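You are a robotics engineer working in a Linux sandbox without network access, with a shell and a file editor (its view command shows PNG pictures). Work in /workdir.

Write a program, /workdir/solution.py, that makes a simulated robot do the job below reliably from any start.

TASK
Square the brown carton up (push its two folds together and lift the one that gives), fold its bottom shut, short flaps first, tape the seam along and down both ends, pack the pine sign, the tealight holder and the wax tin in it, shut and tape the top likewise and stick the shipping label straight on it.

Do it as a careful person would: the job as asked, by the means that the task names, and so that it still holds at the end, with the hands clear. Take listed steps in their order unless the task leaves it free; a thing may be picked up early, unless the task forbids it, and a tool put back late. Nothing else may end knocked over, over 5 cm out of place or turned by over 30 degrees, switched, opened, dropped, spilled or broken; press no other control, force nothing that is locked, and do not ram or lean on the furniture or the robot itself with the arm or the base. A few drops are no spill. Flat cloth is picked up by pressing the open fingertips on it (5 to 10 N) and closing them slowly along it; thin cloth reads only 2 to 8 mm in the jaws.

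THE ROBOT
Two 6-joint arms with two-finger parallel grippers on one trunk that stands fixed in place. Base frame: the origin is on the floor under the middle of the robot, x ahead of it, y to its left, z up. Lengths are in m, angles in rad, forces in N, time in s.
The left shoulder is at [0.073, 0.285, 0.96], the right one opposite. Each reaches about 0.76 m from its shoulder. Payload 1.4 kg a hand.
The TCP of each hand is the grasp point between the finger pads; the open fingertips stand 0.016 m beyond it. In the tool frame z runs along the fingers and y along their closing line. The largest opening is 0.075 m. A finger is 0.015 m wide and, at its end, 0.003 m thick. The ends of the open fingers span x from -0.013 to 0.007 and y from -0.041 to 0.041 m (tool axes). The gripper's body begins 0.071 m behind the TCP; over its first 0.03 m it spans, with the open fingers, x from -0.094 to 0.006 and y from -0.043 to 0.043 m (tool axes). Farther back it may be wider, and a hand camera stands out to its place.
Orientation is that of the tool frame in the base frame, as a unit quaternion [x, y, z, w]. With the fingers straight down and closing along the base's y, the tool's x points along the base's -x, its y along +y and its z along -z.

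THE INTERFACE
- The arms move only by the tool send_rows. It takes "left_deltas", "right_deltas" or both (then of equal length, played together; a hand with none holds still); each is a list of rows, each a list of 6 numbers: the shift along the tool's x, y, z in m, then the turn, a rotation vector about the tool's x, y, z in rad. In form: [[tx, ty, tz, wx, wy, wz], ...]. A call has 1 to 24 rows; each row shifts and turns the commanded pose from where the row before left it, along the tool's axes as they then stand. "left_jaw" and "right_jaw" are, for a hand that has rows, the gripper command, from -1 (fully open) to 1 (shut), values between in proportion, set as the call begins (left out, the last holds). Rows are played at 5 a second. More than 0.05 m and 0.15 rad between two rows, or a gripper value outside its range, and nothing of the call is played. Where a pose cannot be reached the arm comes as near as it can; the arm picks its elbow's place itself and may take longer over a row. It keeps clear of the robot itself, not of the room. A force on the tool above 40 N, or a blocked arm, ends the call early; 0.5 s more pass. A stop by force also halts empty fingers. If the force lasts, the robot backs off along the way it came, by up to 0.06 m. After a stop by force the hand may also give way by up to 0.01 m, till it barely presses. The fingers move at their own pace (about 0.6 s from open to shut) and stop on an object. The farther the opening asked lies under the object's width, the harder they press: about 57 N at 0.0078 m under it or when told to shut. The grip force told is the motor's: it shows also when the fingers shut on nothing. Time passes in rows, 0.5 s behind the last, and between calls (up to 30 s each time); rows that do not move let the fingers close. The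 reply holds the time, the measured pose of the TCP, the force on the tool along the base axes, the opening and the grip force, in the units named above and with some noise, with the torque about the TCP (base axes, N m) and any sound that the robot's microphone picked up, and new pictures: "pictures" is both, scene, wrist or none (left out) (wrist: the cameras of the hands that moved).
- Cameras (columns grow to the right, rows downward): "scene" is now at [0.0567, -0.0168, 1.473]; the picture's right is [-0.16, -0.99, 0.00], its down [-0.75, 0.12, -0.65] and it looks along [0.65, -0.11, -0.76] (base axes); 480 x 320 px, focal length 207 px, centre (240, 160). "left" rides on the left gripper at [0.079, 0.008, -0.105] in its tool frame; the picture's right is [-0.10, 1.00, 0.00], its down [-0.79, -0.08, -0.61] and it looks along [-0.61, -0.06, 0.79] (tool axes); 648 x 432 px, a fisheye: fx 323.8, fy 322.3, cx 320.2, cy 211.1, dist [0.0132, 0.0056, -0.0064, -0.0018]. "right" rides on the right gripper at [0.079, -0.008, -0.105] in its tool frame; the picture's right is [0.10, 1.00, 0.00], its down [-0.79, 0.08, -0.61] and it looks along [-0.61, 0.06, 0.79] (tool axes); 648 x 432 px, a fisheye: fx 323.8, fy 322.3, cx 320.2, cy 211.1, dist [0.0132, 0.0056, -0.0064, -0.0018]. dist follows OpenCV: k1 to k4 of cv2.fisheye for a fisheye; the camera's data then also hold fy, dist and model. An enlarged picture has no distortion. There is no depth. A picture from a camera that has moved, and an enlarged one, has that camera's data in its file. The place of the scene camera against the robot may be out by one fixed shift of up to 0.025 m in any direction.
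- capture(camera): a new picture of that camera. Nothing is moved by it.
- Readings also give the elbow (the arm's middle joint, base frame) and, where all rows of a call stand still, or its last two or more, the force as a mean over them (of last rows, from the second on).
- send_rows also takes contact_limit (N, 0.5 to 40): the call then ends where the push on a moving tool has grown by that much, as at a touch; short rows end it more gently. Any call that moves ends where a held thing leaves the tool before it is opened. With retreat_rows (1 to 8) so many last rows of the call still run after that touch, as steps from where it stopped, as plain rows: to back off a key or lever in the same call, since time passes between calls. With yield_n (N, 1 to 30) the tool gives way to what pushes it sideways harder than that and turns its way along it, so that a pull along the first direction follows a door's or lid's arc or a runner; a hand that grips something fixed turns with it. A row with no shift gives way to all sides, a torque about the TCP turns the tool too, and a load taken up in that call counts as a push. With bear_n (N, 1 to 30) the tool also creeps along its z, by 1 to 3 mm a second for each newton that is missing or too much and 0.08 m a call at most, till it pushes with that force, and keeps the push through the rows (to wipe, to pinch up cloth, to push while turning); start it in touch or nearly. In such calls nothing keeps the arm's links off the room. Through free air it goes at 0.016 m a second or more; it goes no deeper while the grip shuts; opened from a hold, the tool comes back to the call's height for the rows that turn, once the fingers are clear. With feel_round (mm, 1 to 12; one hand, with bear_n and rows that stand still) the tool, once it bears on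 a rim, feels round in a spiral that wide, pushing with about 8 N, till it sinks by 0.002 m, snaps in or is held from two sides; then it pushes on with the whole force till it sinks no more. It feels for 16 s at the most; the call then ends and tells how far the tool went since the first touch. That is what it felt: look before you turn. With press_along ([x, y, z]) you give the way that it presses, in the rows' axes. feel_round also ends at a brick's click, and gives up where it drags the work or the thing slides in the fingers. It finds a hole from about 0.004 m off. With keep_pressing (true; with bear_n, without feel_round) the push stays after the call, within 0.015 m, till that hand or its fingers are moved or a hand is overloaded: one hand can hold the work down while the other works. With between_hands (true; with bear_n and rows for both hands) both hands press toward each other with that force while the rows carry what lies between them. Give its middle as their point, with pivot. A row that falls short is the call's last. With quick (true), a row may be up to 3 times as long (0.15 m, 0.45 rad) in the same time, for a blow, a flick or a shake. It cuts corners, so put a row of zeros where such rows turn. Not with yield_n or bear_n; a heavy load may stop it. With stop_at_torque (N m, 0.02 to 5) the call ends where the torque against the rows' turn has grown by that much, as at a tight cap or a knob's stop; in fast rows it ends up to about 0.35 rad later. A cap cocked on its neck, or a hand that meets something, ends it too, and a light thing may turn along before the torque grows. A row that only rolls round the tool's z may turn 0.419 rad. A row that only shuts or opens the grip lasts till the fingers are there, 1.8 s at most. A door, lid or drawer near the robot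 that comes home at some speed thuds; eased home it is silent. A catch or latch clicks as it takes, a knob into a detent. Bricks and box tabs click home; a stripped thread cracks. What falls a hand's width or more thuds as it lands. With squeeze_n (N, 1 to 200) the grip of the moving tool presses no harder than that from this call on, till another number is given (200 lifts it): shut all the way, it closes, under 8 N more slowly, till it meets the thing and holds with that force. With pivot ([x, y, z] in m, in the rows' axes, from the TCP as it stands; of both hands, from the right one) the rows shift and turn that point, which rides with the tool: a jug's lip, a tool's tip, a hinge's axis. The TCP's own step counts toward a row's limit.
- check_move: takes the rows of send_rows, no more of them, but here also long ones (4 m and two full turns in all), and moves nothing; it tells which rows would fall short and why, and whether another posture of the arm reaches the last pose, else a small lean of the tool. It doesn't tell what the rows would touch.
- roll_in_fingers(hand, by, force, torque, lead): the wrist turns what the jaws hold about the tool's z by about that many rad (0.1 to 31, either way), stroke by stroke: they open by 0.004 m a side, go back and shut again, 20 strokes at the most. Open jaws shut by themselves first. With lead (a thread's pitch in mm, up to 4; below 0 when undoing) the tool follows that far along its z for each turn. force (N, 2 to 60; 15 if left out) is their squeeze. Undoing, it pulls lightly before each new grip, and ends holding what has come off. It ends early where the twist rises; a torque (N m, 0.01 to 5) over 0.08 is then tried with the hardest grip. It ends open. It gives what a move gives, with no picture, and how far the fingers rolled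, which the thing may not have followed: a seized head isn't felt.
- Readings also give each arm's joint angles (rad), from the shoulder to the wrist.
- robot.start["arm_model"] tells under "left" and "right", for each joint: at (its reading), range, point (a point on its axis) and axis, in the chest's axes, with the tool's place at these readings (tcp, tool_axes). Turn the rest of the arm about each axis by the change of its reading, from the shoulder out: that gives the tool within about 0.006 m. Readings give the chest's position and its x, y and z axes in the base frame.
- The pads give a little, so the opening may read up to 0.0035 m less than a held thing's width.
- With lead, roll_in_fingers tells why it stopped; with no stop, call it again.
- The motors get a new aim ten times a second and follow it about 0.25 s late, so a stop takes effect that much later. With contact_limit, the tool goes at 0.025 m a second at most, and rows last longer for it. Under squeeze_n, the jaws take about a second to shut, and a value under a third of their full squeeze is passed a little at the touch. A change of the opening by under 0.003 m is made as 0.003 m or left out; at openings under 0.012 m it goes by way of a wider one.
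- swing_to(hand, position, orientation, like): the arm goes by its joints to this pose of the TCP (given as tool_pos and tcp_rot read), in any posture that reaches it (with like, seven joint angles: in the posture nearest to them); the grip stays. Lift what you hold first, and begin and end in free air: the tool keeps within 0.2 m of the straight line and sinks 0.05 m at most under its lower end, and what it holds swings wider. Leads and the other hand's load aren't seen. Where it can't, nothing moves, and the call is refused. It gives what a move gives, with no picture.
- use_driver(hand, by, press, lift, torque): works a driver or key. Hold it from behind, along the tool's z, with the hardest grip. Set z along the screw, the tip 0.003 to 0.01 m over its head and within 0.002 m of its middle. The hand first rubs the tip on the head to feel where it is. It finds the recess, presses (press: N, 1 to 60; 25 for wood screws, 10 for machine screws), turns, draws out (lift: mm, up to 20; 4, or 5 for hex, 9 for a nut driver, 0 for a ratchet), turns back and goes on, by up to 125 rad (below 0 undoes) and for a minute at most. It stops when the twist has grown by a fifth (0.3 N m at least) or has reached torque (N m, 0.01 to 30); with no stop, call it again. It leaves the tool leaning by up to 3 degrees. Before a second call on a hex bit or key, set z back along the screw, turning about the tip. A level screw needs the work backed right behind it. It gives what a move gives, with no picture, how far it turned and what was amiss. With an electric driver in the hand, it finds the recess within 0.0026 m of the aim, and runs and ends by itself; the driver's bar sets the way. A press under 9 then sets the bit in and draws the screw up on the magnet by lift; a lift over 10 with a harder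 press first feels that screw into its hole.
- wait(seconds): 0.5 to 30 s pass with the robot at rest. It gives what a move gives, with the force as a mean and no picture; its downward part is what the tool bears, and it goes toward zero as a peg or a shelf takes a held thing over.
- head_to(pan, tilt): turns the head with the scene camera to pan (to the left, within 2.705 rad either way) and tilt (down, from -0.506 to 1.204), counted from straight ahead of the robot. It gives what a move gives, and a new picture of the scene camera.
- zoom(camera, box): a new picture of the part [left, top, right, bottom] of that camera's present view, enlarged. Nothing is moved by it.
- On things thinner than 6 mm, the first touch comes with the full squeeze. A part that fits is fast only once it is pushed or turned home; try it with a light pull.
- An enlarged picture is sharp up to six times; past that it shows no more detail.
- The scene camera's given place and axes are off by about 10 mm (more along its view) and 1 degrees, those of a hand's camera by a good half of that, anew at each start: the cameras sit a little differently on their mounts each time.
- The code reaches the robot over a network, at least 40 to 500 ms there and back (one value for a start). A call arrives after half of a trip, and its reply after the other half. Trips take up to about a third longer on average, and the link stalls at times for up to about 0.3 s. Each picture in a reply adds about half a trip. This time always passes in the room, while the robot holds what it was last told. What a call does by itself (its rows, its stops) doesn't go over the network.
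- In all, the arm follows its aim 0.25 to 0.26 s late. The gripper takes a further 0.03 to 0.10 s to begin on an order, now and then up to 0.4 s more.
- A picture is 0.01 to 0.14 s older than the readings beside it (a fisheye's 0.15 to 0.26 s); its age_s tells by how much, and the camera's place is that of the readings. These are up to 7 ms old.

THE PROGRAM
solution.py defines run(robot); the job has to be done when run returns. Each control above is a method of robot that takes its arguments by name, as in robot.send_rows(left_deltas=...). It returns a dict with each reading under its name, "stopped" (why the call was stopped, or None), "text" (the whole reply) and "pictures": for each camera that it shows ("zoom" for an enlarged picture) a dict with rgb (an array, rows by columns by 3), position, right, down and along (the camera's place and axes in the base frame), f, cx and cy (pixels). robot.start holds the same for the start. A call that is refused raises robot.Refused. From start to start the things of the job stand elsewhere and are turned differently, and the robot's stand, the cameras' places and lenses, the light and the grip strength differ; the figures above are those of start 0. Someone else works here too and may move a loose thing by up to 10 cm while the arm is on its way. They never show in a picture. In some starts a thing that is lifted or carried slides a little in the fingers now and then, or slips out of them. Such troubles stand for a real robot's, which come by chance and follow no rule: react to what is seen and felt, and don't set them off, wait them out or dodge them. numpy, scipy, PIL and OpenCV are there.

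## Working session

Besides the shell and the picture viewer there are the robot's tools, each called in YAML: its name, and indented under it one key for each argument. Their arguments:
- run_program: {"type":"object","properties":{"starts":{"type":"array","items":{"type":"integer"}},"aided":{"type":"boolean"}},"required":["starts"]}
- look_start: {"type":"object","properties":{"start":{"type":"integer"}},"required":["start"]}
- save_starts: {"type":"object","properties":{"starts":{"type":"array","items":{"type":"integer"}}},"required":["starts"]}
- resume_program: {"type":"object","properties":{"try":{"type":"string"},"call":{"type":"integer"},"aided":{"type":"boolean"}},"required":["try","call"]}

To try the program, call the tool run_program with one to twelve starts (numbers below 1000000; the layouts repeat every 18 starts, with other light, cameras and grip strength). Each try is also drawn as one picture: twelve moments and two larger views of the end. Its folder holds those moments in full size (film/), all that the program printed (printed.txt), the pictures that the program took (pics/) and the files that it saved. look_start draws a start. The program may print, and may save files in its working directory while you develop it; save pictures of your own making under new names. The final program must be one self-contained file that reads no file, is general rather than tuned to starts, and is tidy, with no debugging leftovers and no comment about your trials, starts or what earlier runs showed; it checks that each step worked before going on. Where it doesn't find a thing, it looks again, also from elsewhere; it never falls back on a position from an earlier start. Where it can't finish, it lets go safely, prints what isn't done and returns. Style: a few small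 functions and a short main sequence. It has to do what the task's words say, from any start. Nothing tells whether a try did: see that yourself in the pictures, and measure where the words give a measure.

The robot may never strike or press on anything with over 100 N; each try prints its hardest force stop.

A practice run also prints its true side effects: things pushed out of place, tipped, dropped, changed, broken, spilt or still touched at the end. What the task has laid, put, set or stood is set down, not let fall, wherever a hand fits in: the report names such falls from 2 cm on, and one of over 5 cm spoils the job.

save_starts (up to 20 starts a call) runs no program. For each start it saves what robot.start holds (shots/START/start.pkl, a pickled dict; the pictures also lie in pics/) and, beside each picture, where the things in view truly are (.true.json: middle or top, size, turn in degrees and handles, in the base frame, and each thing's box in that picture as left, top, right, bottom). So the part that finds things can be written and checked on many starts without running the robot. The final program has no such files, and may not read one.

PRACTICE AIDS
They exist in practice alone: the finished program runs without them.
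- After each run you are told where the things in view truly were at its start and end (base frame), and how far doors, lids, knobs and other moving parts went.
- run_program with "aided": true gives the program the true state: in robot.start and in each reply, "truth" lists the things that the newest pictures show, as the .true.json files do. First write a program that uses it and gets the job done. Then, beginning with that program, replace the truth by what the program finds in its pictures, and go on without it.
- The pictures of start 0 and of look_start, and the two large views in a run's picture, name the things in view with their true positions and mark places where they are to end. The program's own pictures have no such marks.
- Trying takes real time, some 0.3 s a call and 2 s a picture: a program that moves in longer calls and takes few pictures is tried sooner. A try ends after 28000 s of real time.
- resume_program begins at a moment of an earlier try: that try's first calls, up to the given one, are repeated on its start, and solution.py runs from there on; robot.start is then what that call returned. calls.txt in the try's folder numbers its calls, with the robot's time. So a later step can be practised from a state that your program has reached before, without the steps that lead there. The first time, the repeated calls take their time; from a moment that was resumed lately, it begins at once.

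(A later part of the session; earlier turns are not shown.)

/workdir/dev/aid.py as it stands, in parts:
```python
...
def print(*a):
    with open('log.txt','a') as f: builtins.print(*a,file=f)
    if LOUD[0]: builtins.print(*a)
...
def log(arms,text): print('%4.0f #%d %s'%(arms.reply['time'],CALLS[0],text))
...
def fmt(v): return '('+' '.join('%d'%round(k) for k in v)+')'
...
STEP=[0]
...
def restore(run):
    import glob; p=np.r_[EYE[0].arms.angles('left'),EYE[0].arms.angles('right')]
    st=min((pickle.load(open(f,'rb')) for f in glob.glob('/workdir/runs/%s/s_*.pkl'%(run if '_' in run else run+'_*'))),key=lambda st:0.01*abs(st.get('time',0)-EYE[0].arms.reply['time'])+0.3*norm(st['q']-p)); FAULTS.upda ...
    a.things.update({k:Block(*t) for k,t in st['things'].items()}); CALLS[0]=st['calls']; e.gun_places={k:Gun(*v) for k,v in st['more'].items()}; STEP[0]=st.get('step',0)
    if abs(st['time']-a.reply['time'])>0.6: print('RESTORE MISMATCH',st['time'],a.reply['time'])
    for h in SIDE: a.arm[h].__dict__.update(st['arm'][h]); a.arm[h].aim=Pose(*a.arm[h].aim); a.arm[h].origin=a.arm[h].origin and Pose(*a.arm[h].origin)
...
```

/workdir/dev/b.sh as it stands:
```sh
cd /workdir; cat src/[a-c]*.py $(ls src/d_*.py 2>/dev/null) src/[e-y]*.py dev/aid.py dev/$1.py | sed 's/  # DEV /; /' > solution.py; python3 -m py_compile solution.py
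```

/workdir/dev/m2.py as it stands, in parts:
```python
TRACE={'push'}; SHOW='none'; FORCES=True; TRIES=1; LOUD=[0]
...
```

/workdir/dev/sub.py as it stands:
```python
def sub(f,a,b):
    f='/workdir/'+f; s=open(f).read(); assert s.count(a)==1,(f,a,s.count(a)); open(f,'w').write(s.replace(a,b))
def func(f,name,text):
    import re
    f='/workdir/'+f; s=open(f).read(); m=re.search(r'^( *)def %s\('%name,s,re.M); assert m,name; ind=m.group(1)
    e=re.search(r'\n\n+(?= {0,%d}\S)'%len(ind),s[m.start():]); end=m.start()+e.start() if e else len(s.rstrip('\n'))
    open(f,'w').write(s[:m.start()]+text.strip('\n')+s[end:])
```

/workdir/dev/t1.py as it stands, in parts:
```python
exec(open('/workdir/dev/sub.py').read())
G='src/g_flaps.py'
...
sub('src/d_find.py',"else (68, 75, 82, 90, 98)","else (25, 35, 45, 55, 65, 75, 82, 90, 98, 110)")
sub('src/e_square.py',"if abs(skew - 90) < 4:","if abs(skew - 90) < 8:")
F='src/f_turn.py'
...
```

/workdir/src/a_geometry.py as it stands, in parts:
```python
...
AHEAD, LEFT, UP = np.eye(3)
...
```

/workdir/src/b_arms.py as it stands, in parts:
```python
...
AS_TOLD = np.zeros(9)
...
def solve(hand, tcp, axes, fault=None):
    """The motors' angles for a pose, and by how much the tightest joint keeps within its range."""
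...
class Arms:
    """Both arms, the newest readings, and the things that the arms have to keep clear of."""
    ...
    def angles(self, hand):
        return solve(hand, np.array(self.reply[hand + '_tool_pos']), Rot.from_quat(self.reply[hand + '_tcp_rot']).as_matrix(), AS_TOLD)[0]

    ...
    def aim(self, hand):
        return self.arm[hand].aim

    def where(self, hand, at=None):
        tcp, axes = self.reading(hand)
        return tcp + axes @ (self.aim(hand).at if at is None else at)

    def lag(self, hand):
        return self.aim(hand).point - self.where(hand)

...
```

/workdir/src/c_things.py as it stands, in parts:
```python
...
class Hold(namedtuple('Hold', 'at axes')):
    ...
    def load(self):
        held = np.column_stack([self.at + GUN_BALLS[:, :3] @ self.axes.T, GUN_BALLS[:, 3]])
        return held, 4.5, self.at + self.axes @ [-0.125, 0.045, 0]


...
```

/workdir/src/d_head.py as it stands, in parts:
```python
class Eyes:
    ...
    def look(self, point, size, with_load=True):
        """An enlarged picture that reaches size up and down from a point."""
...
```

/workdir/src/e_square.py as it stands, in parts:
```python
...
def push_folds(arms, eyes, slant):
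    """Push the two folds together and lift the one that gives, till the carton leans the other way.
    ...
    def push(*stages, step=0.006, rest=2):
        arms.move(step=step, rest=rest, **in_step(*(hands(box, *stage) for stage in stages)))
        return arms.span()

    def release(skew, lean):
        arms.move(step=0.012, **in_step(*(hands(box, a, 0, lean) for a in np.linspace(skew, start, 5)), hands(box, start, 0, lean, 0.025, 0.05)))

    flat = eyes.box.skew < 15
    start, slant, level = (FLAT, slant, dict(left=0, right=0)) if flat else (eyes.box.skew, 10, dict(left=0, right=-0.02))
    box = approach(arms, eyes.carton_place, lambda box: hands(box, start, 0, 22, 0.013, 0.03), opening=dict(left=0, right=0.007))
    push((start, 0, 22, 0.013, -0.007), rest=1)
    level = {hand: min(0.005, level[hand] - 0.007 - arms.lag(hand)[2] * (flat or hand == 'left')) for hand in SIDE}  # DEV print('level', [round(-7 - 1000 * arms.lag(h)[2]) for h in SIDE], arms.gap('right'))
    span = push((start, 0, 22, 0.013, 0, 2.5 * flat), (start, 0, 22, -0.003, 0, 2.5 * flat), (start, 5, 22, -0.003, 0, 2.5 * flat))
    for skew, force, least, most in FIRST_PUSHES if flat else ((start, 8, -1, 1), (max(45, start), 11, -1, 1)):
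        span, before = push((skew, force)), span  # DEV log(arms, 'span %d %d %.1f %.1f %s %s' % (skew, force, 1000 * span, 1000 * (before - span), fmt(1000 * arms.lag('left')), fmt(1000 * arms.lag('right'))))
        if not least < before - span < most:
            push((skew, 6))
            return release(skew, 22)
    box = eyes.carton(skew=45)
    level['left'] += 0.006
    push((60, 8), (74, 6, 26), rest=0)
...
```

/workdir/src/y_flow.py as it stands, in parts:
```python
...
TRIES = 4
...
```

```bash
cd /workdir && sed -n '/STEP 2/,$p' runs/213_start1000/log.txt | cut -c1-260; cat runs/213_start1000/defl.txt | tail; python3 - <<'P'
import pickle,glob,numpy as np
np.set_printoptions(precision=3,suppress=True)
st=pickle.load(open(sorted(glob.glob('/workdir/runs/213_start1000/s_*.pkl'))[-1],'rb')); print(st['faults'], st['e']['site'])
P
grep -h -A7 "> push_folds" runs/211_start*/log.txt runs/204_start*/log.txt | grep "span\|level" | cut -c1-100 | head -70
```

```text
 209 #121 STEP 2 squaring the carton up
 209 #122 > lay_out
 209 #122 > push_folds
 218 #126  .push L(-1 0 -6)F(1 1 7) R(6 3 -10)F(-7 -8 15)
level [-1, 3] 0.007
STOP [('left', array([ 0.14,  0.78,  1.75,  0.7 , -0.36,  0.3 ]), '(-4 -2 1)', [-0.1, -0.04, 0.07]), ('right', array([0.34, 0.66, 2.12, 0.01, 0.55, 0.58]), '(0 2 -1)', [-0.03, -0.11, 0.02])]
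Trouble squaring the carton up: the arm was stopped: stopped in row 8 (right hand): the force on the tool passed its limit at 40 N (the readings are from after the stop); the commanded pose is now the measured one
#127 T square_up>push_folds>push>play2>play>play: the arm was stopped: stopped in row 8 (right hand): the force on the tool passed its limit at 40 N (the readin
FAILED step 2 #128
25 move left 14 0.05 0.0 16.7 [-0.01  0.03 -0.03  0.03 -0.02  0.01]
126 move right 14 0.03 0.0 18.1 [ 0.02  0.04 -0.01 -0.07 -0.    0.01]
{'left': array([ 0.007, -0.009, -0.003,  0.015, -0.012, -0.032,  0.009,  0.002,
        0.003]), 'right': array([-0.005, -0.003,  0.004,  0.02 ,  0.032, -0.023,  0.015, -0.002,
        0.007])} [0.374 0.03  0.74 ]
level [0, 2] 0.0067
 246 #132 span 2 9 354.8 1.1 (-6 2 -2) (-3 -3 -5)
 248 #133 span 9 12 352.3 2.4 (-7 3 -2) (-1 -4 -3)
 249 #134 span 11 17 348.4 3.9 (-7 5 -3) (0 -6 -4)
 251 #135 span 13 20 346.4 2.0 (-8 6 -3) (1 -6 -5)
 253 #136 span 28 19 337.9 8.6 (-9 6 -4) (5 -8 -8)
 256 #137 span 45 13 319.0 18.9 (-8 5 -4) (3 -17 -17)
level [-2, -2] 0.0059
 282 #138 span 2 9 352.7 2.0 (-4 3 -2) (0 -4 -4)
 284 #139 span 9 12 349.8 2.9 (-4 4 -3) (0 -5 1)
 286 #140 span 11 17 345.8 4.0 (-4 6 -3) (1 -7 1)
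 288 #141 span 13 20 343.1 2.7 (-4 7 -3) (1 -8 -2)
level [0, 4] 0.0058
 304 #164 span 2 9 353.7 1.0 (-5 4 -2) (4 -3 -3)
 306 #165 span 9 12 351.6 2.1 (-4 5 -2) (8 -4 3)
 308 #166 span 11 17 347.8 3.7 (-4 7 -2) (6 -5 0)
 310 #167 span 13 20 345.4 2.4 (-4 8 -3) (6 -6 -2)
 313 #168 span 28 19 337.0 8.4 (-4 8 -3) (5 -8 -8)
 316 #169 span 45 13 323.2 13.8 (-5 5 -4) (4 -11 -11)
level [-1, 1] 0.0066
 256 #134 span 2 9 353.4 1.3 (-4 4 -2) (-2 -2 -3)
 258 #135 span 9 12 351.2 2.2 (-4 5 -3) (-1 -3 1)
 259 #136 span 11 17 347.8 3.4 (-5 6 -3) (1 -4 -2)
 261 #137 span 13 20 346.0 1.8 (-6 7 -3) (1 -5 -2)
 263 #138 span 28 19 337.3 8.8 (-6 7 -4) (3 -7 -8)
 266 #139 span 45 13 318.0 19.2 (-6 6 -4) (0 -17 -17)
level [0, 1] 0.0058
 244 #139 span 2 9 352.9 1.5 (-4 5 -2) (-3 -2 -3)
 246 #140 span 9 12 350.8 2.1 (-3 5 -2) (0 -2 4)
 248 #141 span 11 17 347.3 3.5 (-4 7 -2) (0 -4 -1)
 249 #142 span 13 20 345.3 2.0 (-4 7 -2) (0 -5 -1)
 252 #143 span 28 19 337.0 8.3 (-4 7 -3) (4 -7 -8)
 254 #144 span 45 13 317.3 19.7 (-4 6 -3) (3 -17 -18)
level [4, 1] 0.006
 300 #153 span 2 9 354.8 1.6 (-4 3 -1) (0 -2 -2)
 302 #154 span 9 12 352.6 2.2 (-5 3 -2) (2 -3 2)
 304 #155 span 11 17 349.7 2.9 (-5 4 -2) (3 -4 4)
 305 #156 span 13 20 347.7 2.0 (-5 4 -2) (3 -5 3)
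 308 #157 span 28 19 337.9 9.8 (-5 5 -3) (5 -7 -8)
 311 #158 span 45 13 319.5 18.4 (-4 3 -3) (5 -14 -13)
level [3, 3] 0.0059
 246 #132 span 2 9 351.4 1.4 (-6 5 -2) (0 -4 -3)
 248 #133 span 9 12 349.3 2.0 (-6 6 -2) (1 -4 4)
 250 #134 span 11 17 346.2 3.1 (-6 7 -3) (1 -5 4)
 251 #135 span 13 20 344.4 1.8 (-6 7 -3) (1 -6 3)
 254 #136 span 28 19 335.7 8.7 (-6 7 -3) (3 -8 -7)
 256 #137 span 45 13 318.8 16.9 (-6 6 -3) (2 -14 -14)
level [4, 2] 0.0059
 273 #136 span 2 9 353.4 2.3 (-7 4 -3) (-1 -2 -3)
 275 #137 span 9 12 351.0 2.4 (-7 4 -3) (1 -3 6)
 277 #138 span 11 17 348.4 2.6 (-7 5 -4) (0 -4 4)
 279 #139 span 13 20 346.0 2.4 (-8 6 -4) (0 -5 3)
 282 #140 span 28 19 338.2 7.9 (-8 6 -4) (4 -4 -2)
 284 #141 span 45 13 317.2 21.0 (-8 4 -4) (4 -16 -16)
level [0, 1] 0.0058
 321 #146 span 2 9 350.6 1.4 (-5 6 -2) (2 -4 -3)
 323 #147 span 9 12 348.3 2.3 (-5 6 -3) (5 -4 4)
 325 #148 span 11 17 345.1 3.3 (-5 8 -3) (6 -6 2)
 326 #149 span 13 20 342.4 2.6 (-5 9 -3) (6 -7 0)
 329 #150 span 28 19 334.2 8.2 (-6 9 -4) (7 -8 -6)
 332 #151 span 45 13 320.9 13.3 (-6 7 -4) (7 -9 -9)
level [3, 4] 0.0063
 234 #133 span 2 9 352.3 1.4 (-6 3 -2) (-6 -4 -3)
 236 #134 span 9 12 350.1 2.2 (-6 4 -2) (-5 -4 0)
 238 #135 span 11 17 346.8 3.3 (-5 7 -3) (-3 -5 -1)
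 239 #136 span 13 20 344.8 2.0 (-5 7 -3) (-2 -6 -2)
 241 #137 span 28 19 336.6 8.2 (-6 8 -4) (0 -7 -6)
 244 #138 span 45 13 318.4 18.3 (-6 6 -3) (-1 -15 -14)
level [2, 0] 0.0058
 234 #145 span 2 9 355.3 1.6 (-9 4 -2) (-2 -1 -3)
```

```bash
cd /workdir && cat > dev/m3.py <<'P'
LOUD=[1]; TRACE={'push'}; SHOW='none'; FORCES=True; TRIES=1
_pl=Arms.play
def play2(s,aims,jaws):
    if len(aims[0])==2 and s.aim('right').point[2]<0.76:
        try: return _pl(s,aims[:1],jaws)
        finally:
            q=s.angles('right'); print(' R',fmt(1000*s.aim('right').point),fmt(1000*s.lag('right')),fmt(s.reply['right_force']),s.reply['right_ft_torque'],(solve('right',*s.arm['right'].command,AS_TOLD)[0]-q).round(3),s.reply['right_finger_gap'])
    return _pl(s,aims,jaws)
Arms.play=play2
def main(arms,eyes):
    restore('213_start1000')
    try: push_folds(arms,eyes,38)
    finally:
        im=eyes.look(arms.where('right')+0.04*UP,0.16).picture['rgb']; cv2.imwrite('o_0900.jpg',im[...,::-1])
        r=arms.robot.capture(camera='right'); cv2.imwrite('o_0902.jpg',cv2.resize(r['pictures']['right']['rgb'][...,::-1],(480,320)))
P
sh dev/b.sh m3
```

```text
(no output)
```

resume_program:
  try: "213_start1000"
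  call: 122
  aided: true

```text
start 1000: the program ran to its end; ended at 226 s after 13 calls; force stops 1, the hardest at 40 N; side effects: none; picture: runs/214_start1000/film.png
truly, at the start (base frame, m): pine sign middle [0.325, -0.369, 0.764], turned 123.0 degrees; brown carton inside top [0.357, 0.189, 0.818], turned -96.0 degrees; tealight holder middle [0.402, -0.265, 0.775], turned 117.0 degrees; wax tin middle [0.452, -0.349, 0.769], turned 121.0 degrees; shipping label middle [0.493, 0.548, 0.83], turned -93.0 degrees; red work board middle [0.385, -0.334, 0.747], turned 121.0 degrees; brown carton front bottom flap middle [0.313, 0.194, 0.742], turned to 0.0 degrees (shut 90.0, open 0.0); brown carton left bottom flap middle [0.32, 0.223, 0.748], turned to 0.0 degrees (shut 90.0, open 0.0); brown carton back bottom flap middle [0.297, 0.045, 0.751], turned to 0.0 degrees (shut 90.0, open 0.0); brown carton left wall middle [0.405, 0.214, 0.748], turned to 2.0 degrees (shut 90.0, open 0.0); brown carton back wall middle [0.386, 0.035, 0.751], turned to 178.0 degrees (shut 90.0, open 0.0); brown carton right bottom flap middle [0.298, 0.014, 0.744], turned to -0.0 degrees (shut 90.0, open 0.0); brown carton right wall middle [0.383, 0.005, 0.744], turned to 2.0 degrees (shut 90.0, open 0.0); brown carton left top flap middle [0.489, 0.205, 0.748], turned to 0.0 degrees (shut 90.0, open 0.0); brown carton front top flap middle [0.49, 0.175, 0.742], turned to 0.0 degrees (shut 90.0, open 0.0); brown carton back top flap middle [0.474, 0.026, 0.751], turned to 0.0 degrees (shut 90.0, open 0.0)
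truly, at the end (base frame, m): pine sign middle [0.325, -0.369, 0.764], turned 123.0 degrees; brown carton inside top [0.358, 0.192, 0.818], turned -96.0 degrees; tealight holder middle [0.402, -0.265, 0.775], turned 117.0 degrees; wax tin middle [0.452, -0.349, 0.769], turned 121.0 degrees; shipping label middle [0.493, 0.548, 0.83], turned -93.0 degrees; brown carton left wall middle [0.405, 0.217, 0.748], turned to 2.0 degrees (shut 90.0, open 0.0); brown carton right wall middle [0.383, 0.008, 0.744], turned to 2.0 degrees (shut 90.0, open 0.0); brown carton left bottom flap middle [0.321, 0.226, 0.748], turned to 0.0 degrees (shut 90.0, open 0.0); brown carton right bottom flap middle [0.299, 0.017, 0.744], turned to -0.0 degrees (shut 90.0, open 0.0); brown carton back wall middle [0.386, 0.038, 0.751], turned to 178.0 degrees (shut 90.0, open 0.0); brown carton left top flap middle [0.49, 0.208, 0.748], turned to 0.0 degrees (shut 90.0, open 0.0); brown carton front bottom flap middle [0.314, 0.196, 0.742], turned to 0.0 degrees (shut 90.0, open 0.0); brown carton back bottom flap middle [0.298, 0.047, 0.751], turned to 0.0 degrees (shut 90.0, open 0.0); brown carton front top flap middle [0.49, 0.178, 0.742], turned to 0.0 degrees (shut 90.0, open 0.0); brown carton back top flap middle [0.475, 0.029, 0.751], turned to 0.0 degrees (shut 90.0, open 0.0); black work board middle [0.424, 0.48, 0.747], turned -93.0 degrees
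truly, parts that move: brown carton front bottom flap turns from 90 (shut) to 0 (open) degrees: 0 at the start, 0 to 0 on the way, 0 at the end; brown carton left bottom flap turns from 90 (shut) to 0 (open) degrees: 0 at the start, 0 to 0 on the way, 0 at the end; brown carton back bottom flap turns from 90 (shut) to 0 (open) degrees: 0 at the start, 0 to 0 on the way, 0 at the end; brown carton left wall turns from 90 (shut) to 0 (open) degrees: 2 at the start, 2 to 2 on the way, 2 at the end; brown carton back wall turns from 90 (shut) to 0 (open) degrees: 178 at the start, 178 to 178 on the way, 178 at the end; brown carton right bottom flap turns from 90 (shut) to 0 (open) degrees: -0 at the start, -0 to -0 on the way, -0 at the end; brown carton right wall turns from 90 (shut) to 0 (open) degrees: 2 at the start, 2 to 2 on the way, 2 at the end; brown carton left top flap turns from 90 (shut) to 0 (open) degrees: 0 at the start, 0 to 0 on the way, 0 at the end
 209 #122 > push_folds
 209 #123 BOX 0 (0.405 0.186) y-6 a2 ?
 217 #126  .push L(2 0 -5)F(0 2 7) R(7 3 -10)F(-9 -9 15)
level [-2, 3] 0.007
 R (364 -79 747) (7 2 -6) (-2 -5 3) [-0.02, -0.16, -0.02] [ 0.019 -0.001 -0.004 -0.01  -0.022  0.008] 0.007
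 R (364 -79 752) (7 3 -1) (1 -4 2) [0.13, -0.15, 0.1] [ 0.018 -0.012  0.005  0.008 -0.034  0.005] 0.0067
 R (365 -73 752) (7 8 0) (-8 -10 9) [0.06, -0.14, 0.11] [ 0.027  0.023 -0.026 -0.056 -0.056  0.018] 0.007
 R (365 -68 752) (7 13 1) (-8 -11 11) [0.01, -0.16, 0.07] [ 0.036  0.026 -0.022 -0.079 -0.05   0.023] 0.007
 R (366 -63 752) (8 17 1) (-8 -14 14) [0.01, -0.15, 0.05] [ 0.044  0.032 -0.025 -0.095 -0.041  0.026] 0.007
 R (367 -75 749) (0 0 0) (2 1 -1) [0.07, -0.12, 0.02] [ 0.  0.  0. -0.  0. -0.] 0.007
#134 TROUBLE the arm was stopped: stopped in row 1 (right hand): the force on the tool passed its limit at 40 N (the readings are from after the stop); the commanded pose is now the measured one
```

```bash
cd /workdir && python3 - <<'P'
exec(open('/workdir/dev/sub.py').read())
sub('src/e_square.py',"span = push((start, 0, 22, 0.013, 0, 2.5 * flat), (start, 0, 22, -0.003, 0, 2.5 * flat), (start, 5, 22, -0.003, 0, 2.5 * flat))",
"span = push((start, 0, 22, 0.013), (start, 4, 22, 0.013, 0, 2.5 * flat), (start, 5, 22, -0.003, 0, 2.5 * flat))")
P
sh dev/b.sh m3; grep -l "push_folds.*40 N\|push_folds.*force" runs/*/log.txt | tail -20; grep -h "push_folds" runs/2*/defl.txt runs/19*/defl.txt | head; grep -c . runs/211_start*/defl.txt
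```

```text
runs/141_start3/log.txt
runs/141_start4/log.txt
runs/155_start15/log.txt
runs/162_start10/log.txt
runs/162_start15/log.txt
runs/162_start5/log.txt
runs/180_start101/log.txt
runs/188_start117/log.txt
runs/200_start115/log.txt
runs/200_start134/log.txt
runs/213_start1000/log.txt
runs/211_start122/defl.txt:68
runs/211_start133/defl.txt:84
runs/211_start139/defl.txt:83
runs/211_start140/defl.txt:70
runs/211_start143/defl.txt:71
runs/211_start149/defl.txt:76
runs/211_start192/defl.txt:76
runs/211_start199/defl.txt:74
runs/211_start204/defl.txt:92
runs/211_start213/defl.txt:71
runs/211_start214/defl.txt:71
runs/211_start218/defl.txt:89
```

resume_program:
  try: "213_start1000"
  call: 122
  aided: true

```text
start 1000: the program ran to its end; ended at 245 s after 28 calls; force stops 0; side effects: none; picture: runs/215_start1000/film.png
truly, at the start (base frame, m): pine sign middle [0.325, -0.369, 0.764], turned 123.0 degrees; brown carton inside top [0.357, 0.189, 0.818], turned -96.0 degrees; tealight holder middle [0.402, -0.265, 0.775], turned 117.0 degrees; wax tin middle [0.452, -0.349, 0.769], turned 121.0 degrees; shipping label middle [0.493, 0.548, 0.83], turned -93.0 degrees; red work board middle [0.385, -0.334, 0.747], turned 121.0 degrees; brown carton front bottom flap middle [0.313, 0.194, 0.742], turned to 0.0 degrees (shut 90.0, open 0.0); brown carton left bottom flap middle [0.32, 0.223, 0.748], turned to 0.0 degrees (shut 90.0, open 0.0); brown carton back bottom flap middle [0.297, 0.045, 0.751], turned to 0.0 degrees (shut 90.0, open 0.0); brown carton left wall middle [0.405, 0.214, 0.748], turned to 2.0 degrees (shut 90.0, open 0.0); brown carton back wall middle [0.386, 0.035, 0.751], turned to 178.0 degrees (shut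 90.0, open 0.0); brown carton right bottom flap middle [0.298, 0.014, 0.744], turned to -0.0 degrees (shut 90.0, open 0.0); brown carton right wall middle [0.383, 0.005, 0.744], turned to 2.0 degrees (shut 90.0, open 0.0); brown carton left top flap middle [0.489, 0.205, 0.748], turned to 0.0 degrees (shut 90.0, open 0.0); brown carton front top flap middle [0.49, 0.175, 0.742], turned to 0.0 degrees (shut 90.0, open 0.0); brown carton back top flap middle [0.474, 0.026, 0.751], turned to 0.0 degrees (shut 90.0, open 0.0)
truly, at the end (base frame, m): brown carton middle [0.404, 0.185, 0.742], turned -95.0 degrees; pine sign middle [0.325, -0.369, 0.764], turned 123.0 degrees; brown carton inside top [0.36, 0.189, 0.818], turned -95.0 degrees; tealight holder middle [0.402, -0.265, 0.775], turned 117.0 degrees; wax tin middle [0.452, -0.349, 0.769], turned 121.0 degrees; shipping label middle [0.493, 0.548, 0.83], turned -93.0 degrees; brown carton left wall middle [0.407, 0.216, 0.752], turned to 4.5 degrees (shut 90.0, open 0.0); brown carton right wall middle [0.389, 0.006, 0.748], turned to 4.5 degrees (shut 90.0, open 0.0); brown carton left bottom flap middle [0.322, 0.223, 0.752], turned to 0.0 degrees (shut 90.0, open 0.0); brown carton right bottom flap middle [0.304, 0.013, 0.748], turned to -0.0 degrees (shut 90.0, open 0.0); brown carton back wall middle [0.392, 0.036, 0.757], turned to 175.5 degrees (shut 90.0, open 0.0); brown carton left top flap middle [0.492, 0.208, 0.752], turned to 0.0 degrees (shut 90.0, open 0.0); red tape gun middle [0.346, 0.497, 0.784], turned -60.0 degrees; brown carton back bottom flap middle [0.303, 0.044, 0.757], turned to 0.0 degrees (shut 90.0, open 0.0); brown carton front bottom flap middle [0.316, 0.193, 0.742], turned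 to 0.0 degrees (shut 90.0, open 0.0); black work board middle [0.424, 0.48, 0.747], turned -93.0 degrees
truly, parts that move: brown carton front bottom flap turns from 90 (shut) to 0 (open) degrees: 0 at the start, 0 to 0.1 on the way, 0 at the end; brown carton left bottom flap turns from 90 (shut) to 0 (open) degrees: 0 at the start, 0 to 0 on the way, 0 at the end; brown carton back bottom flap turns from 90 (shut) to 0 (open) degrees: 0 at the start, 0 to 0 on the way, 0 at the end; brown carton left wall turns from 90 (shut) to 0 (open) degrees: 2 at the start, 2 to 24.8 on the way, 4.5 at the end; brown carton back wall turns from 90 (shut) to 0 (open) degrees: 178 at the start, 155.2 to 178 on the way, 175.5 at the end; brown carton right bottom flap turns from 90 (shut) to 0 (open) degrees: -0 at the start, -0 to -0 on the way, -0 at the end; brown carton right wall turns from 90 (shut) to 0 (open) degrees: 2 at the start, 2 to 24.8 on the way, 4.5 at the end; brown carton left top flap turns from 90 (shut) to 0 (open) degrees: 0 at the start, 0 to 0 on the way, 0 at the end
 209 #122 > push_folds
 209 #123 BOX 0 (0.404 0.186) y-6 a2 ?
 217 #126  .push L(2 1 -5)F(-2 1 7) R(6 3 -10)F(-9 -9 13)
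level [-2, 3] 0.007
 R (364 -79 747) (6 3 -6) (-1 -5 5) [-0.1, -0.18, -0.04] [ 0.02  -0.005 -0.    -0.019 -0.004  0.014] 0.007
 R (364 -79 752) (6 3 -1) (0 -4 1) [0.01, -0.17, 0.01] [ 0.02  -0.02   0.004 -0.003 -0.004  0.013] 0.007
 R (364 -79 752) (10 -3 -2) (1 -1 -2) [-0.03, 0.02, 0.06] [ 0.007 -0.016  0.    -0.013  0.002  0.011] 0.007
 R (364 -79 752) (10 -3 -2) (-1 -1 -1) [-0.11, 0.11, 0.03] [ 0.011 -0.012 -0.002 -0.022  0.01   0.011] 0.007
 R (365 -73 752) (-4 -6 -6) (-6 -6 6) [0.08, 0.1, 0.14] [ 0.016  0.02  -0.015 -0.051 -0.019  0.02 ] 0.0067
 R (365 -68 752) (-4 -2 -6) (-8 -10 8) [0.17, -0.13, 0.22] [ 0.029  0.022 -0.021 -0.061 -0.018  0.034] 0.0067
 R (366 -63 752) (-3 3 -6) (-8 -13 9) [0.13, -0.11, 0.24] [ 0.041  0.026 -0.023 -0.081 -0.014  0.046] 0.0067
 R (366 -63 752) (-3 3 -6) (-8 -12 8) [0.11, -0.11, 0.2] [ 0.041  0.027 -0.026 -0.077 -0.013  0.043] 0.0067
 R (366 -63 752) (-3 3 -6) (-8 -12 9) [0.11, -0.12, 0.24] [ 0.041  0.027 -0.025 -0.077 -0.013  0.043] 0.0067
 224 #135  .push L(1 3 -3)F(6 10 2) R(-3 3 -6)F(-8 -12 9)
 R (366 -64 752) (-4 1 -6) (-2 -10 6) [-0.07, 0.0, 0.02] [ 0.034  0.007 -0.009 -0.089  0.031  0.024] 0.0064
 R (365 -66 752) (-4 -1 -7) (1 -8 3) [-0.19, 0.1, 0.04] [ 0.036 -0.01   0.004 -0.097  0.076  0.027] 0.0064
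 R (365 -66 752) (-4 -2 -8) (2 -8 2) [-0.25, 0.06, 0.04] [ 0.036 -0.01   0.004 -0.095  0.074  0.025] 0.0064
 R (365 -66 752) (-4 -2 -8) (2 -9 1) [-0.22, 0.14, 0.03] [ 0.035 -0.009  0.003 -0.094  0.074  0.025] 0.0064
 228 #139  .push L(3 7 -4)F(-6 7 2) R(-4 -2 -8)F(2 -9 1)
 228 #139 span 2 9 351.4 2.1 (3 7 -4) (-4 -2 -8)
 R (365 -65 756) (-3 -5 -5) (3 -9 -3) [-0.02, 0.03, 0.1] [ 0.04  -0.034 -0.003 -0.062  0.071  0.033] 0.0075
 R (366 -65 761) (-3 -5 -1) (2 -9 -6) [0.03, -0.16, 0.12] [ 0.044 -0.047 -0.011 -0.055  0.073  0.047] 0.0075
 231 #142  .push L(0 10 -6)F(-2 8 0) R(-4 -4 1)F(-3 -11 -7)
 231 #142 span 9 12 344.7 6.8 (0 10 -6) (-4 -4 1)
 232 #143  .push L(1 11 -6)F(-3 13 1) R(-8 -5 1)F(-1 -17 -6)
 232 #143 span 11 17 341.5 3.1 (1 11 -6) (-8 -5 1)
 234 #144  .push L(1 12 -6)F(-3 16 0) R(-9 -5 1)F(-2 -18 -6)
 234 #144 span 13 20 339.7 1.8 (1 12 -6) (-9 -5 1)
 236 #145  .push L(2 11 -5)F(9 17 0) R(-9 -2 -4)F(-3 -19 0)
 236 #145 span 28 19 336.0 3.7 (2 11 -5) (-9 -2 -4)
 238 #146  .push L(1 8 -4)F(5 7 0) R(-9 0 -2)F(0 -7 -3)
```

```bash
cd /workdir && python3 - <<'P'
import glob,re
rows=[]
for f in glob.glob('runs/*/log.txt'):
    n=int(f.split('/')[1].split('_')[0])
    if n<170: continue
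    t=open(f).read()
    for m in re.finditer(r'> push_folds\n(.*?)(?=\n[^\n]*(?:> |STEP)|\Z)',t,re.S):
        s=m.group(1); sp=re.findall(r'span (\d+) (\d+) ([\d.]+) ([-\d.]+) \(.*?\) \((.*?)\)',s)
        if not sp or sp[0][:2]!=('2','9'): 
            if 'level' in s and not sp: rows.append((f,'STOP' if ' T ' in s else 'none'))
            continue
        s0=float(sp[0][2])+float(sp[0][3]); 
        a=re.findall(r'BOX 0 \(([-\d.]+) ([-\d.]+)\) y(-?\d+) a(\d+)',s)
        rows.append((f,[round(s0-float(x[2]),1) for x in sp],[x[4].split()[2] for x in sp][:1],[x[3] for x in a][-2:],a[0][:2] if a else '','T' if ' T ' in s else ''))
ok=[r for r in rows if len(r)>2 and len(r[1])==6 and r[1][5]-r[1][4]>6]
print(len(rows),len(ok))
import numpy as np
A=np.array([r[1] for r in ok]); print(np.percentile(A,[0,5,50,95,100],axis=0).round(1))
for r in sorted(rows):
    if r not in ok: print(r[0][5:-8],*r[1:])
P
```

```text
89 70
[[ 0.7  2.1  5.3  6.8 12.6 30.6]
 [ 1.   2.7  5.8  7.4 15.2 31.1]
 [ 1.4  3.6  6.9  9.  17.8 36.7]
 [ 2.   4.8  8.8 11.3 22.4 41.1]
 [ 2.4  5.3  9.5 12.4 23.5 61.8]]Traceback (most recent call last):
  File "<stdin>", line 19, in <module>
TypeError: '<' not supported between instances of 'list' and 'str'
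```

```bash
cd /workdir && cat > dev/spans.py <<'P'
import glob,re,sys
rows=[]
for f in glob.glob('runs/*/log.txt'):
    n=int(f.split('/')[1].split('_')[0])
    if n<int(sys.argv[1]): continue
    t=open(f).read()
    for m in re.finditer(r'> push_folds\n(.*?)(?=\n[^\n]*(?:> |STEP)|\Z)',t,re.S):
        s=m.group(1); sp=re.findall(r'span (\d+) (\d+) ([\d.]+) ([-\d.]+) \(.*?\) \((.*?)\)',s)
        if not sp or sp[0][:2]!=('2','9'): 
            if 'level' in s and not sp: rows.append((f,'STOP' if ' T ' in s else 'none'))
            continue
        s0=float(sp[0][2])+float(sp[0][3]); 
        a=re.findall(r'BOX 0 \(([-\d.]+) ([-\d.]+)\) y(-?\d+) a(\d+)',s)
        rows.append((f,[round(s0-float(x[2]),1) for x in sp],[int(x[4].split()[2]) for x in sp][:4],[x[3] for x in a][-2:],a[0][:2] if a else '','T' if ' T ' in s else '',re.findall(r'level (.*)',s)[0]))
ok=[r for r in rows if len(r)>2 and len(r[1])==6 and r[1][5]-r[1][4]>6]
print(len(rows),len(ok))
import numpy as np
A=np.array([r[1] for r in ok]); print(np.percentile(A,[0,5,50,95,100],axis=0).round(1)); print(np.percentile([r[2] for r in ok],[0,5,50,95,100],axis=0).round(1))
for r in sorted(rows,key=lambda r:r[0]):
    if r not in ok or len(sys.argv)>2: print(r[0][5:-8],*r[1:])
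P
python3 dev/spans.py 170
```

```text
89 70
[[ 0.7  2.1  5.3  6.8 12.6 30.6]
 [ 1.   2.7  5.8  7.4 15.2 31.1]
 [ 1.4  3.6  6.9  9.  17.8 36.7]
 [ 2.   4.8  8.8 11.3 22.4 41.1]
 [ 2.4  5.3  9.5 12.4 23.5 61.8]]
[[-8.  -3.  -5.  -7. ]
 [-6.  -1.  -3.  -4.6]
 [-3.   3.   1.   0. ]
 [-2.   6.5  5.   4. ]
 [ 1.   8.   8.   7. ]]
180_start101 [32.7] [-9] ['2'] ('0.390', '0.029')  {'left': np.float64(-0.0004196548609690593), 'right': np.float64(0.015577712269994722)} 0.0053
180_start101 [27.4] [-8] ['2'] ('0.391', '0.008')  {'left': np.float64(-0.0005773367929821022), 'right': np.float64(0.02425024851261915)} 0.0049
180_start101 [32.4] [-6] ['2'] ('0.392', '-0.011')  {'left': np.float64(-0.0005078119023212918), 'right': np.float64(0.036100396772427275)} 0.0049
180_start101 [18.9] [-9] ['2'] ('0.395', '-0.029')  {'left': np.float64(-0.0005619018493593303), 'right': np.float64(0.03689665878498139)} 0.0046
180_start101 [27.4] [-9] ['2'] ('0.394', '-0.047')  {'left': np.float64(-0.0003554976785723413), 'right': np.float64(0.03450532598441947)} 0.0053
180_start101 [18.5] [-4] ['2'] ('0.394', '-0.063')  {'left': np.float64(-0.0003040981788132663), 'right': np.float64(0.04219685648275618)} 0.0049
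180_start101 [28.8] [-15] ['2'] ('0.397', '-0.081')  {'left': np.float64(-0.0003810847969328785), 'right': np.float64(0.013291224502370531)} 0.0056
180_start101 [30.9] [-15] ['2'] ('0.399', '-0.099')  {'left': np.float64(-0.00039185628545656496), 'right': np.float64(0.015276176307344465)} 0.0056
180_start101 [31.9] [-16] []  T {'left': np.float64(-9.088534710876509e-05), 'right': np.float64(0.014328814270893615)} 0.0056
180_start101 [1.7, 4.1, 7.1, 9.1, 10.0] [-3, 6, 5, 5] []   {'left': np.float64(-0.00040209409420132684), 'right': np.float64(0.0004240698695444694)} 0.0059
180_start101 [1.8, 4.8, 7.8, 10.1, 10.5] [-4, 7, 6, 4] []   {'left': np.float64(-0.0005737422226533779), 'right': np.float64(-0.0007955374534216403)} 0.0059
180_start101 STOP
188_start117 STOP
194_start119 [43.8] [-14] ['2'] ('0.416', '0.077')  [7, 3] 0.0057
194_start119 [1.3, 3.9, 6.9, 8.7, 8.3] [-3, 6, 6, 6] []   [3, 2] 0.0059
200_start115 STOP
213_start1000 STOP
214_start1000 none
215_start1000 [2.1, 8.8, 12.0, 13.8, 17.5] [-8, 1, 1, 1] ['2'] ('0.404', '0.186')  [-2, 3] 0.007
```

```bash
cd /workdir && grep -n "swing_to" runs/212_start1009/calls.txt | tr '\n' ';'; echo; sed -n 675,722p runs/212_start1009/calls.txt | tr '\n' ';'; grep -n "def on_seam" -A8 src/*.py; grep -n "class Eyes" -A22 src/d_eyes.py; cat src/i_pack.py
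```

```text
1:1 0.9 s swing_to;2:2 2.0 s swing_to;713:713 1503.2 s swing_to;
675 1423.7 s zoom;676 1424.3 s zoom;677 1428.8 s send_rows;678 1429.2 s zoom;679 1431.2 s send_rows;680 1433.6 s send_rows;681 1435.5 s send_rows;682 1437.2 s send_rows;683 1438.9 s send_rows;684 1440.8 s send_rows;685 1443.3 s send_rows;686 1443.7 s zoom;687 1448.2 s send_rows;688 1448.6 s zoom;689 1450.7 s send_rows;690 1451.1 s zoom;691 1453.2 s send_rows;692 1453.5 s zoom;693 1455.8 s send_rows;694 1459.3 s send_rows;695 1465.0 s send_rows;696 1466.3 s send_rows;697 1469.0 s send_rows;698 1471.1 s send_rows;699 1474.5 s send_rows;700 1476.8 s send_rows;701 1477.2 s zoom;702 1483.0 s send_rows;703 1486.0 s send_rows;704 1487.3 s send_rows;705 1487.8 s zoom;706 1490.7 s send_rows;707 1492.2 s send_rows;708 1494.2 s send_rows;709 1495.5 s send_rows;710 1498.2 s send_rows;711 1500.1 s send_rows;712 1502.0 s send_rows;713 1503.2 s swing_to;714 1508.9 s send_rows;715 1511.6 s send_rows;716 1513.0 s head_to;717 1513.6 s zoom;718 1514.3 s zoom;719 1515.1 s zoom;720 1515.9 s zoom;721 1516.6 s zoom;722 1522.5 s send_rows;src/g_flaps.py:89:def on_seam(hand, box, along, across, force=0.0, height=0.0, toward=90):
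src/g_flaps.py-90-    point = box.top + along * box.along + across * box.across + height * UP
src/g_flaps.py-91-    return Pose(point, leaning(hand, box, 45, toward), -force * UP, np.array([0.003, 0, 0.016]))
src/g_flaps.py-92-
src/g_flaps.py-93-
src/g_flaps.py-94-def tow(arms, eyes, foot, yaw):
src/g_flaps.py-95-    """Pinch the standing carton's far flap and slide the carton by it to a place."""
src/g_flaps.py-96-    def pinch(box, force=ZERO, lift=0.0):
src/g_flaps.py-97-        point = on_flap(box, FAR, angle, 0.058 + lift, -0.002)[0] - 0.045 * box.along
# ---------------------------------------------------------------- packing

# How a thing may be gripped (height, offsets, turns), and where it is put (how far from the middle, the hand's lean, on what level).
Stowage = namedtuple('Stowage', 'grip offs spins across tilt level')
STOWAGE = {'pine sign': Stowage(0.005, (0, -0.02, 0.02), (0, 180), 0.032, 16, 0.008),
           'tealight holder': Stowage(0.022, (0,), (0, 90, 180, 270), -0.028, -9, 0.013),
           'wax tin': Stowage(0.009, (0,), range(0, 360, 15), 0.032, 14, 0.027)}
FINGER_BACKS = np.array([(x, k * y, z) for k in (-1, 1) for *xs, y, z in ((-0.013, 0.007, 0.041, 0.016), (-0.022, 0.007, 0.05, -0.015)) for x in xs])


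def packing_place(arms, eyes):
    """As near to the right shoulder as the goods' board allows."""
    def at(y):
        return Carton(on_table([eyes.site[0], y]), 0, UPRIGHT)

    return at(*best(lambda y: min(board_gaps(arms, at(y))[1], 0.03) - 0.2 * abs(y + 0.08), np.arange(-0.08, 0.04, 0.01))).foot


def to_neighbours(arms, name, points):
    return min([1] + [arms.things[other].gap(points).min() for other in GOODS if other in arms.things and other != name])


def grasp_room(arms, pose):
    q = joints('right', [pose])[0][0]
    return min(0.01, (q - EASY_LOW)[2] / 20 + 0.01, arms.room([*GOODS, 'red board'], 0.075, right=[pose, pose.back(0.06)]))


def best_grasp(arms, name, good):
    """A grasp by its sides, from above, where its neighbours leave room for the fingers."""
    def grasp(off, spin, ahead, aside):
        axes = good.axes @ yawed(spin) @ turn(LEFT, -ahead) @ turn(AHEAD, aside) @ down()
        return Pose(good.middle + good.axes @ [off, 0, plan.grip + 0.015 * sin(abs(aside)) - good.half[2]], axes)

    def merit(off, spin, ahead, aside):
        pose = grasp(off, spin, ahead, aside)
        beside = min(0.012, to_neighbours(arms, name, pose.tcp + FINGER_BACKS @ pose.axes.T))
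        return grasp_room(arms, pose) + beside / 2 - 0.1 * abs(off) - 0.0002 * abs(ahead) - 0.0001 * abs(aside)

    plan = STOWAGE[name]
    return grasp(*best(merit, plan.offs, plan.spins, (0, -7, 7), (0, -7, 7)))


def draw_near(arms, eyes, name):
    """Drag a thing that an upright hand cannot reach to a better place, with the fingertips on its top."""
    def fingers(good, height, force=0.0):
        axes = yawed(yaw_of(good.middle - root)) @ turn(LEFT, -np.interp(norm((good.middle - root)[:2]), [0.45, 0.62], [10, 42])) @ down()
        return Pose(good.middle + (good.half[2] + height) * UP, axes, -force * UP)

    def moved(x, y):
        return good._replace(middle=good.middle + [x, y, 0])

    def merit(*by):
        to = moved(*by)
        outline = np.vstack([to.corners(), to.middle + np.outer([-1, 0, 1], to.half[0] * to.axes[:, 0]) / 2])
        clear = min(0.025, to_neighbours(arms, name, outline), arms.things['carton'].gap(to.middle) - 0.06)
        return clear - max(0.48, norm((to.middle - root)[:2])) - 3 * max(0, board.gap(on_table(to.middle)) + 0.02) - 0.2 * norm(by)

    root, board = shoulder('right', AS_TOLD), arms.things['red board']
    good = approach(arms, lambda: eyes.good(name), lambda good: dict(right=fingers(good, 0.04)), opening=0)
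    goal = moved(*best(merit, *2 * [np.arange(-0.08, 0.081, 0.01)]))
    arms.move(step=0.008, rest=1, right=[fingers(good, 0), fingers(good, -0.006, 4)])
    arms.move(step=0.008, rest=1, right=fingers(goal, -0.006, 4))
    arms.move(step=0.012, right=[fingers(goal, 0), fingers(goal, 0.05)])
    arms.things[name] = goal


def pick_good(arms, eyes, name):
    """Lift one of the goods; gives its width between the fingers."""
    length, width, height = GOODS[name]
    for other in list(GOODS)[list(GOODS).index(name) + 1:]:
        eyes.good(other)
    for _ in range(2):
        if grasp_room(arms, best_grasp(arms, name, eyes.good(name))) < 0.003:
            draw_near(arms, eyes, name)
    good = approach(arms, lambda: eyes.good(name), lambda good: dict(right=best_grasp(arms, name, good).back(0.06)), opening=0.075)
    pose = best_grasp(arms, name, good)
    expect(grasp_room(arms, pose) > -0.004, f'the {name} is out of reach')
    for above in (0.043, 0.03):
        arms.move(step=0.01, rest=1, right=pose.back(above))
        arms.trim('right', AHEAD, LEFT)
    arms.move(step=0.007, rest=1, right=pose)
    expect(arms.lag('right')[2] > -0.009, f'the fingers have come down on the {name}')
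    arms.grip(right=0)
    held = min((width, height), key=lambda size: abs(arms.gap('right') - size))
    expect(abs(arms.gap('right') - held) < 0.007, f'the {name} is not between the fingers')
    line = good.middle + np.outer([-0.5, 0, 0.5], (length - width) * good.axes[:, 0])
    arms.arm['right'].take([(*((point - pose.tcp) @ pose.axes), 0.03) for point in line], 0.6, ZERO, pose)
    arms.things.pop(name)
    arms.move(step=0.015, right=pose.back(0.05))
    return held


def stow_good(arms, eyes, name, width):
    """Lower it through the carton's middle, where alone the hand has room, and lean the hand to set it down at one side."""
    def inside(box, k, height, aside=0):
        lowest = plan.level + plan.grip + 0.026 * sin(abs(k * plan.tilt))
        axes = box.axes @ turn(AHEAD, aside) @ turn(LEFT, -k * plan.tilt) @ down(90)
        return Pose(box.foot + k * plan.across * box.across + (lowest + height) * UP, axes)

    def above_carton(box):
        return inside(box, 0, 0.205 - plan.level, *best(lambda aside: min(0.15, joints('right', [inside(box, 0, 0.2, aside)])[1][0]), (0, 4, 8, 12)))

    plan = STOWAGE[name]
    box = approach(arms, eyes.carton_place, lambda box: dict(right=above_carton(box)))
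    arms.move(step=0.012, rest=1, right=inside(box, 0, 0.125 - plan.level))
    arms.trim('right', AHEAD, LEFT)
    arms.move(step=0.01, rest=1, right=[inside(box, 0.2, 0.07 - plan.level), inside(box, 1, 0.012)])
    arms.trim('right')
    arms.move(step=0.005, rest=2, right=inside(box, 1, -0.004))  # DEV log(arms, 'set %s' % fmt(1000 * arms.lag('right')))
    expect(arms.lag('right')[2] > -0.025 and abs(arms.gap('right') - width) < 0.007, f'the {name} does not get to the bottom')
    arms.arm['right'].take()
    arms.grip(right=width + 0.009)
    arms.move(step=0.012, right=[inside(box, 1, 0).back(0.035), inside(box, 0.2, 0.09 - plan.level), inside(box, 0, 0.125 - plan.level), above_carton(box)])


def open_up(arms, eyes):
    """Bring the carton near the goods and splay its short flaps, to make room for the hand."""
    ease_short_flaps(arms, eyes, packing_place(arms, eyes), (-70, -25))
    arms.park()


def pack(arms, eyes, name):
    width = pick_good(arms, eyes, name)
    try:
        stow_good(arms, eyes, name, width)
    except Trouble:
        if arms.gap('right') > 0.01 or eyes.box.block().gap(on_table(arms.where('right')) + 0.1 * UP) > -0.045:
            raise
        print(f'The {name} has slipped out into the carton.')
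        let_go(arms, eyes)
    arms.park('right')  # DEV overlay(eyes.look(eyes.box.middle, 0.12), 'in'); print([(n[:4], fmt(1000 * (t['centre'] - eyes.box.foot)), t['tilt']) for n, t in eyes.th().items() if n in GOODS])
```

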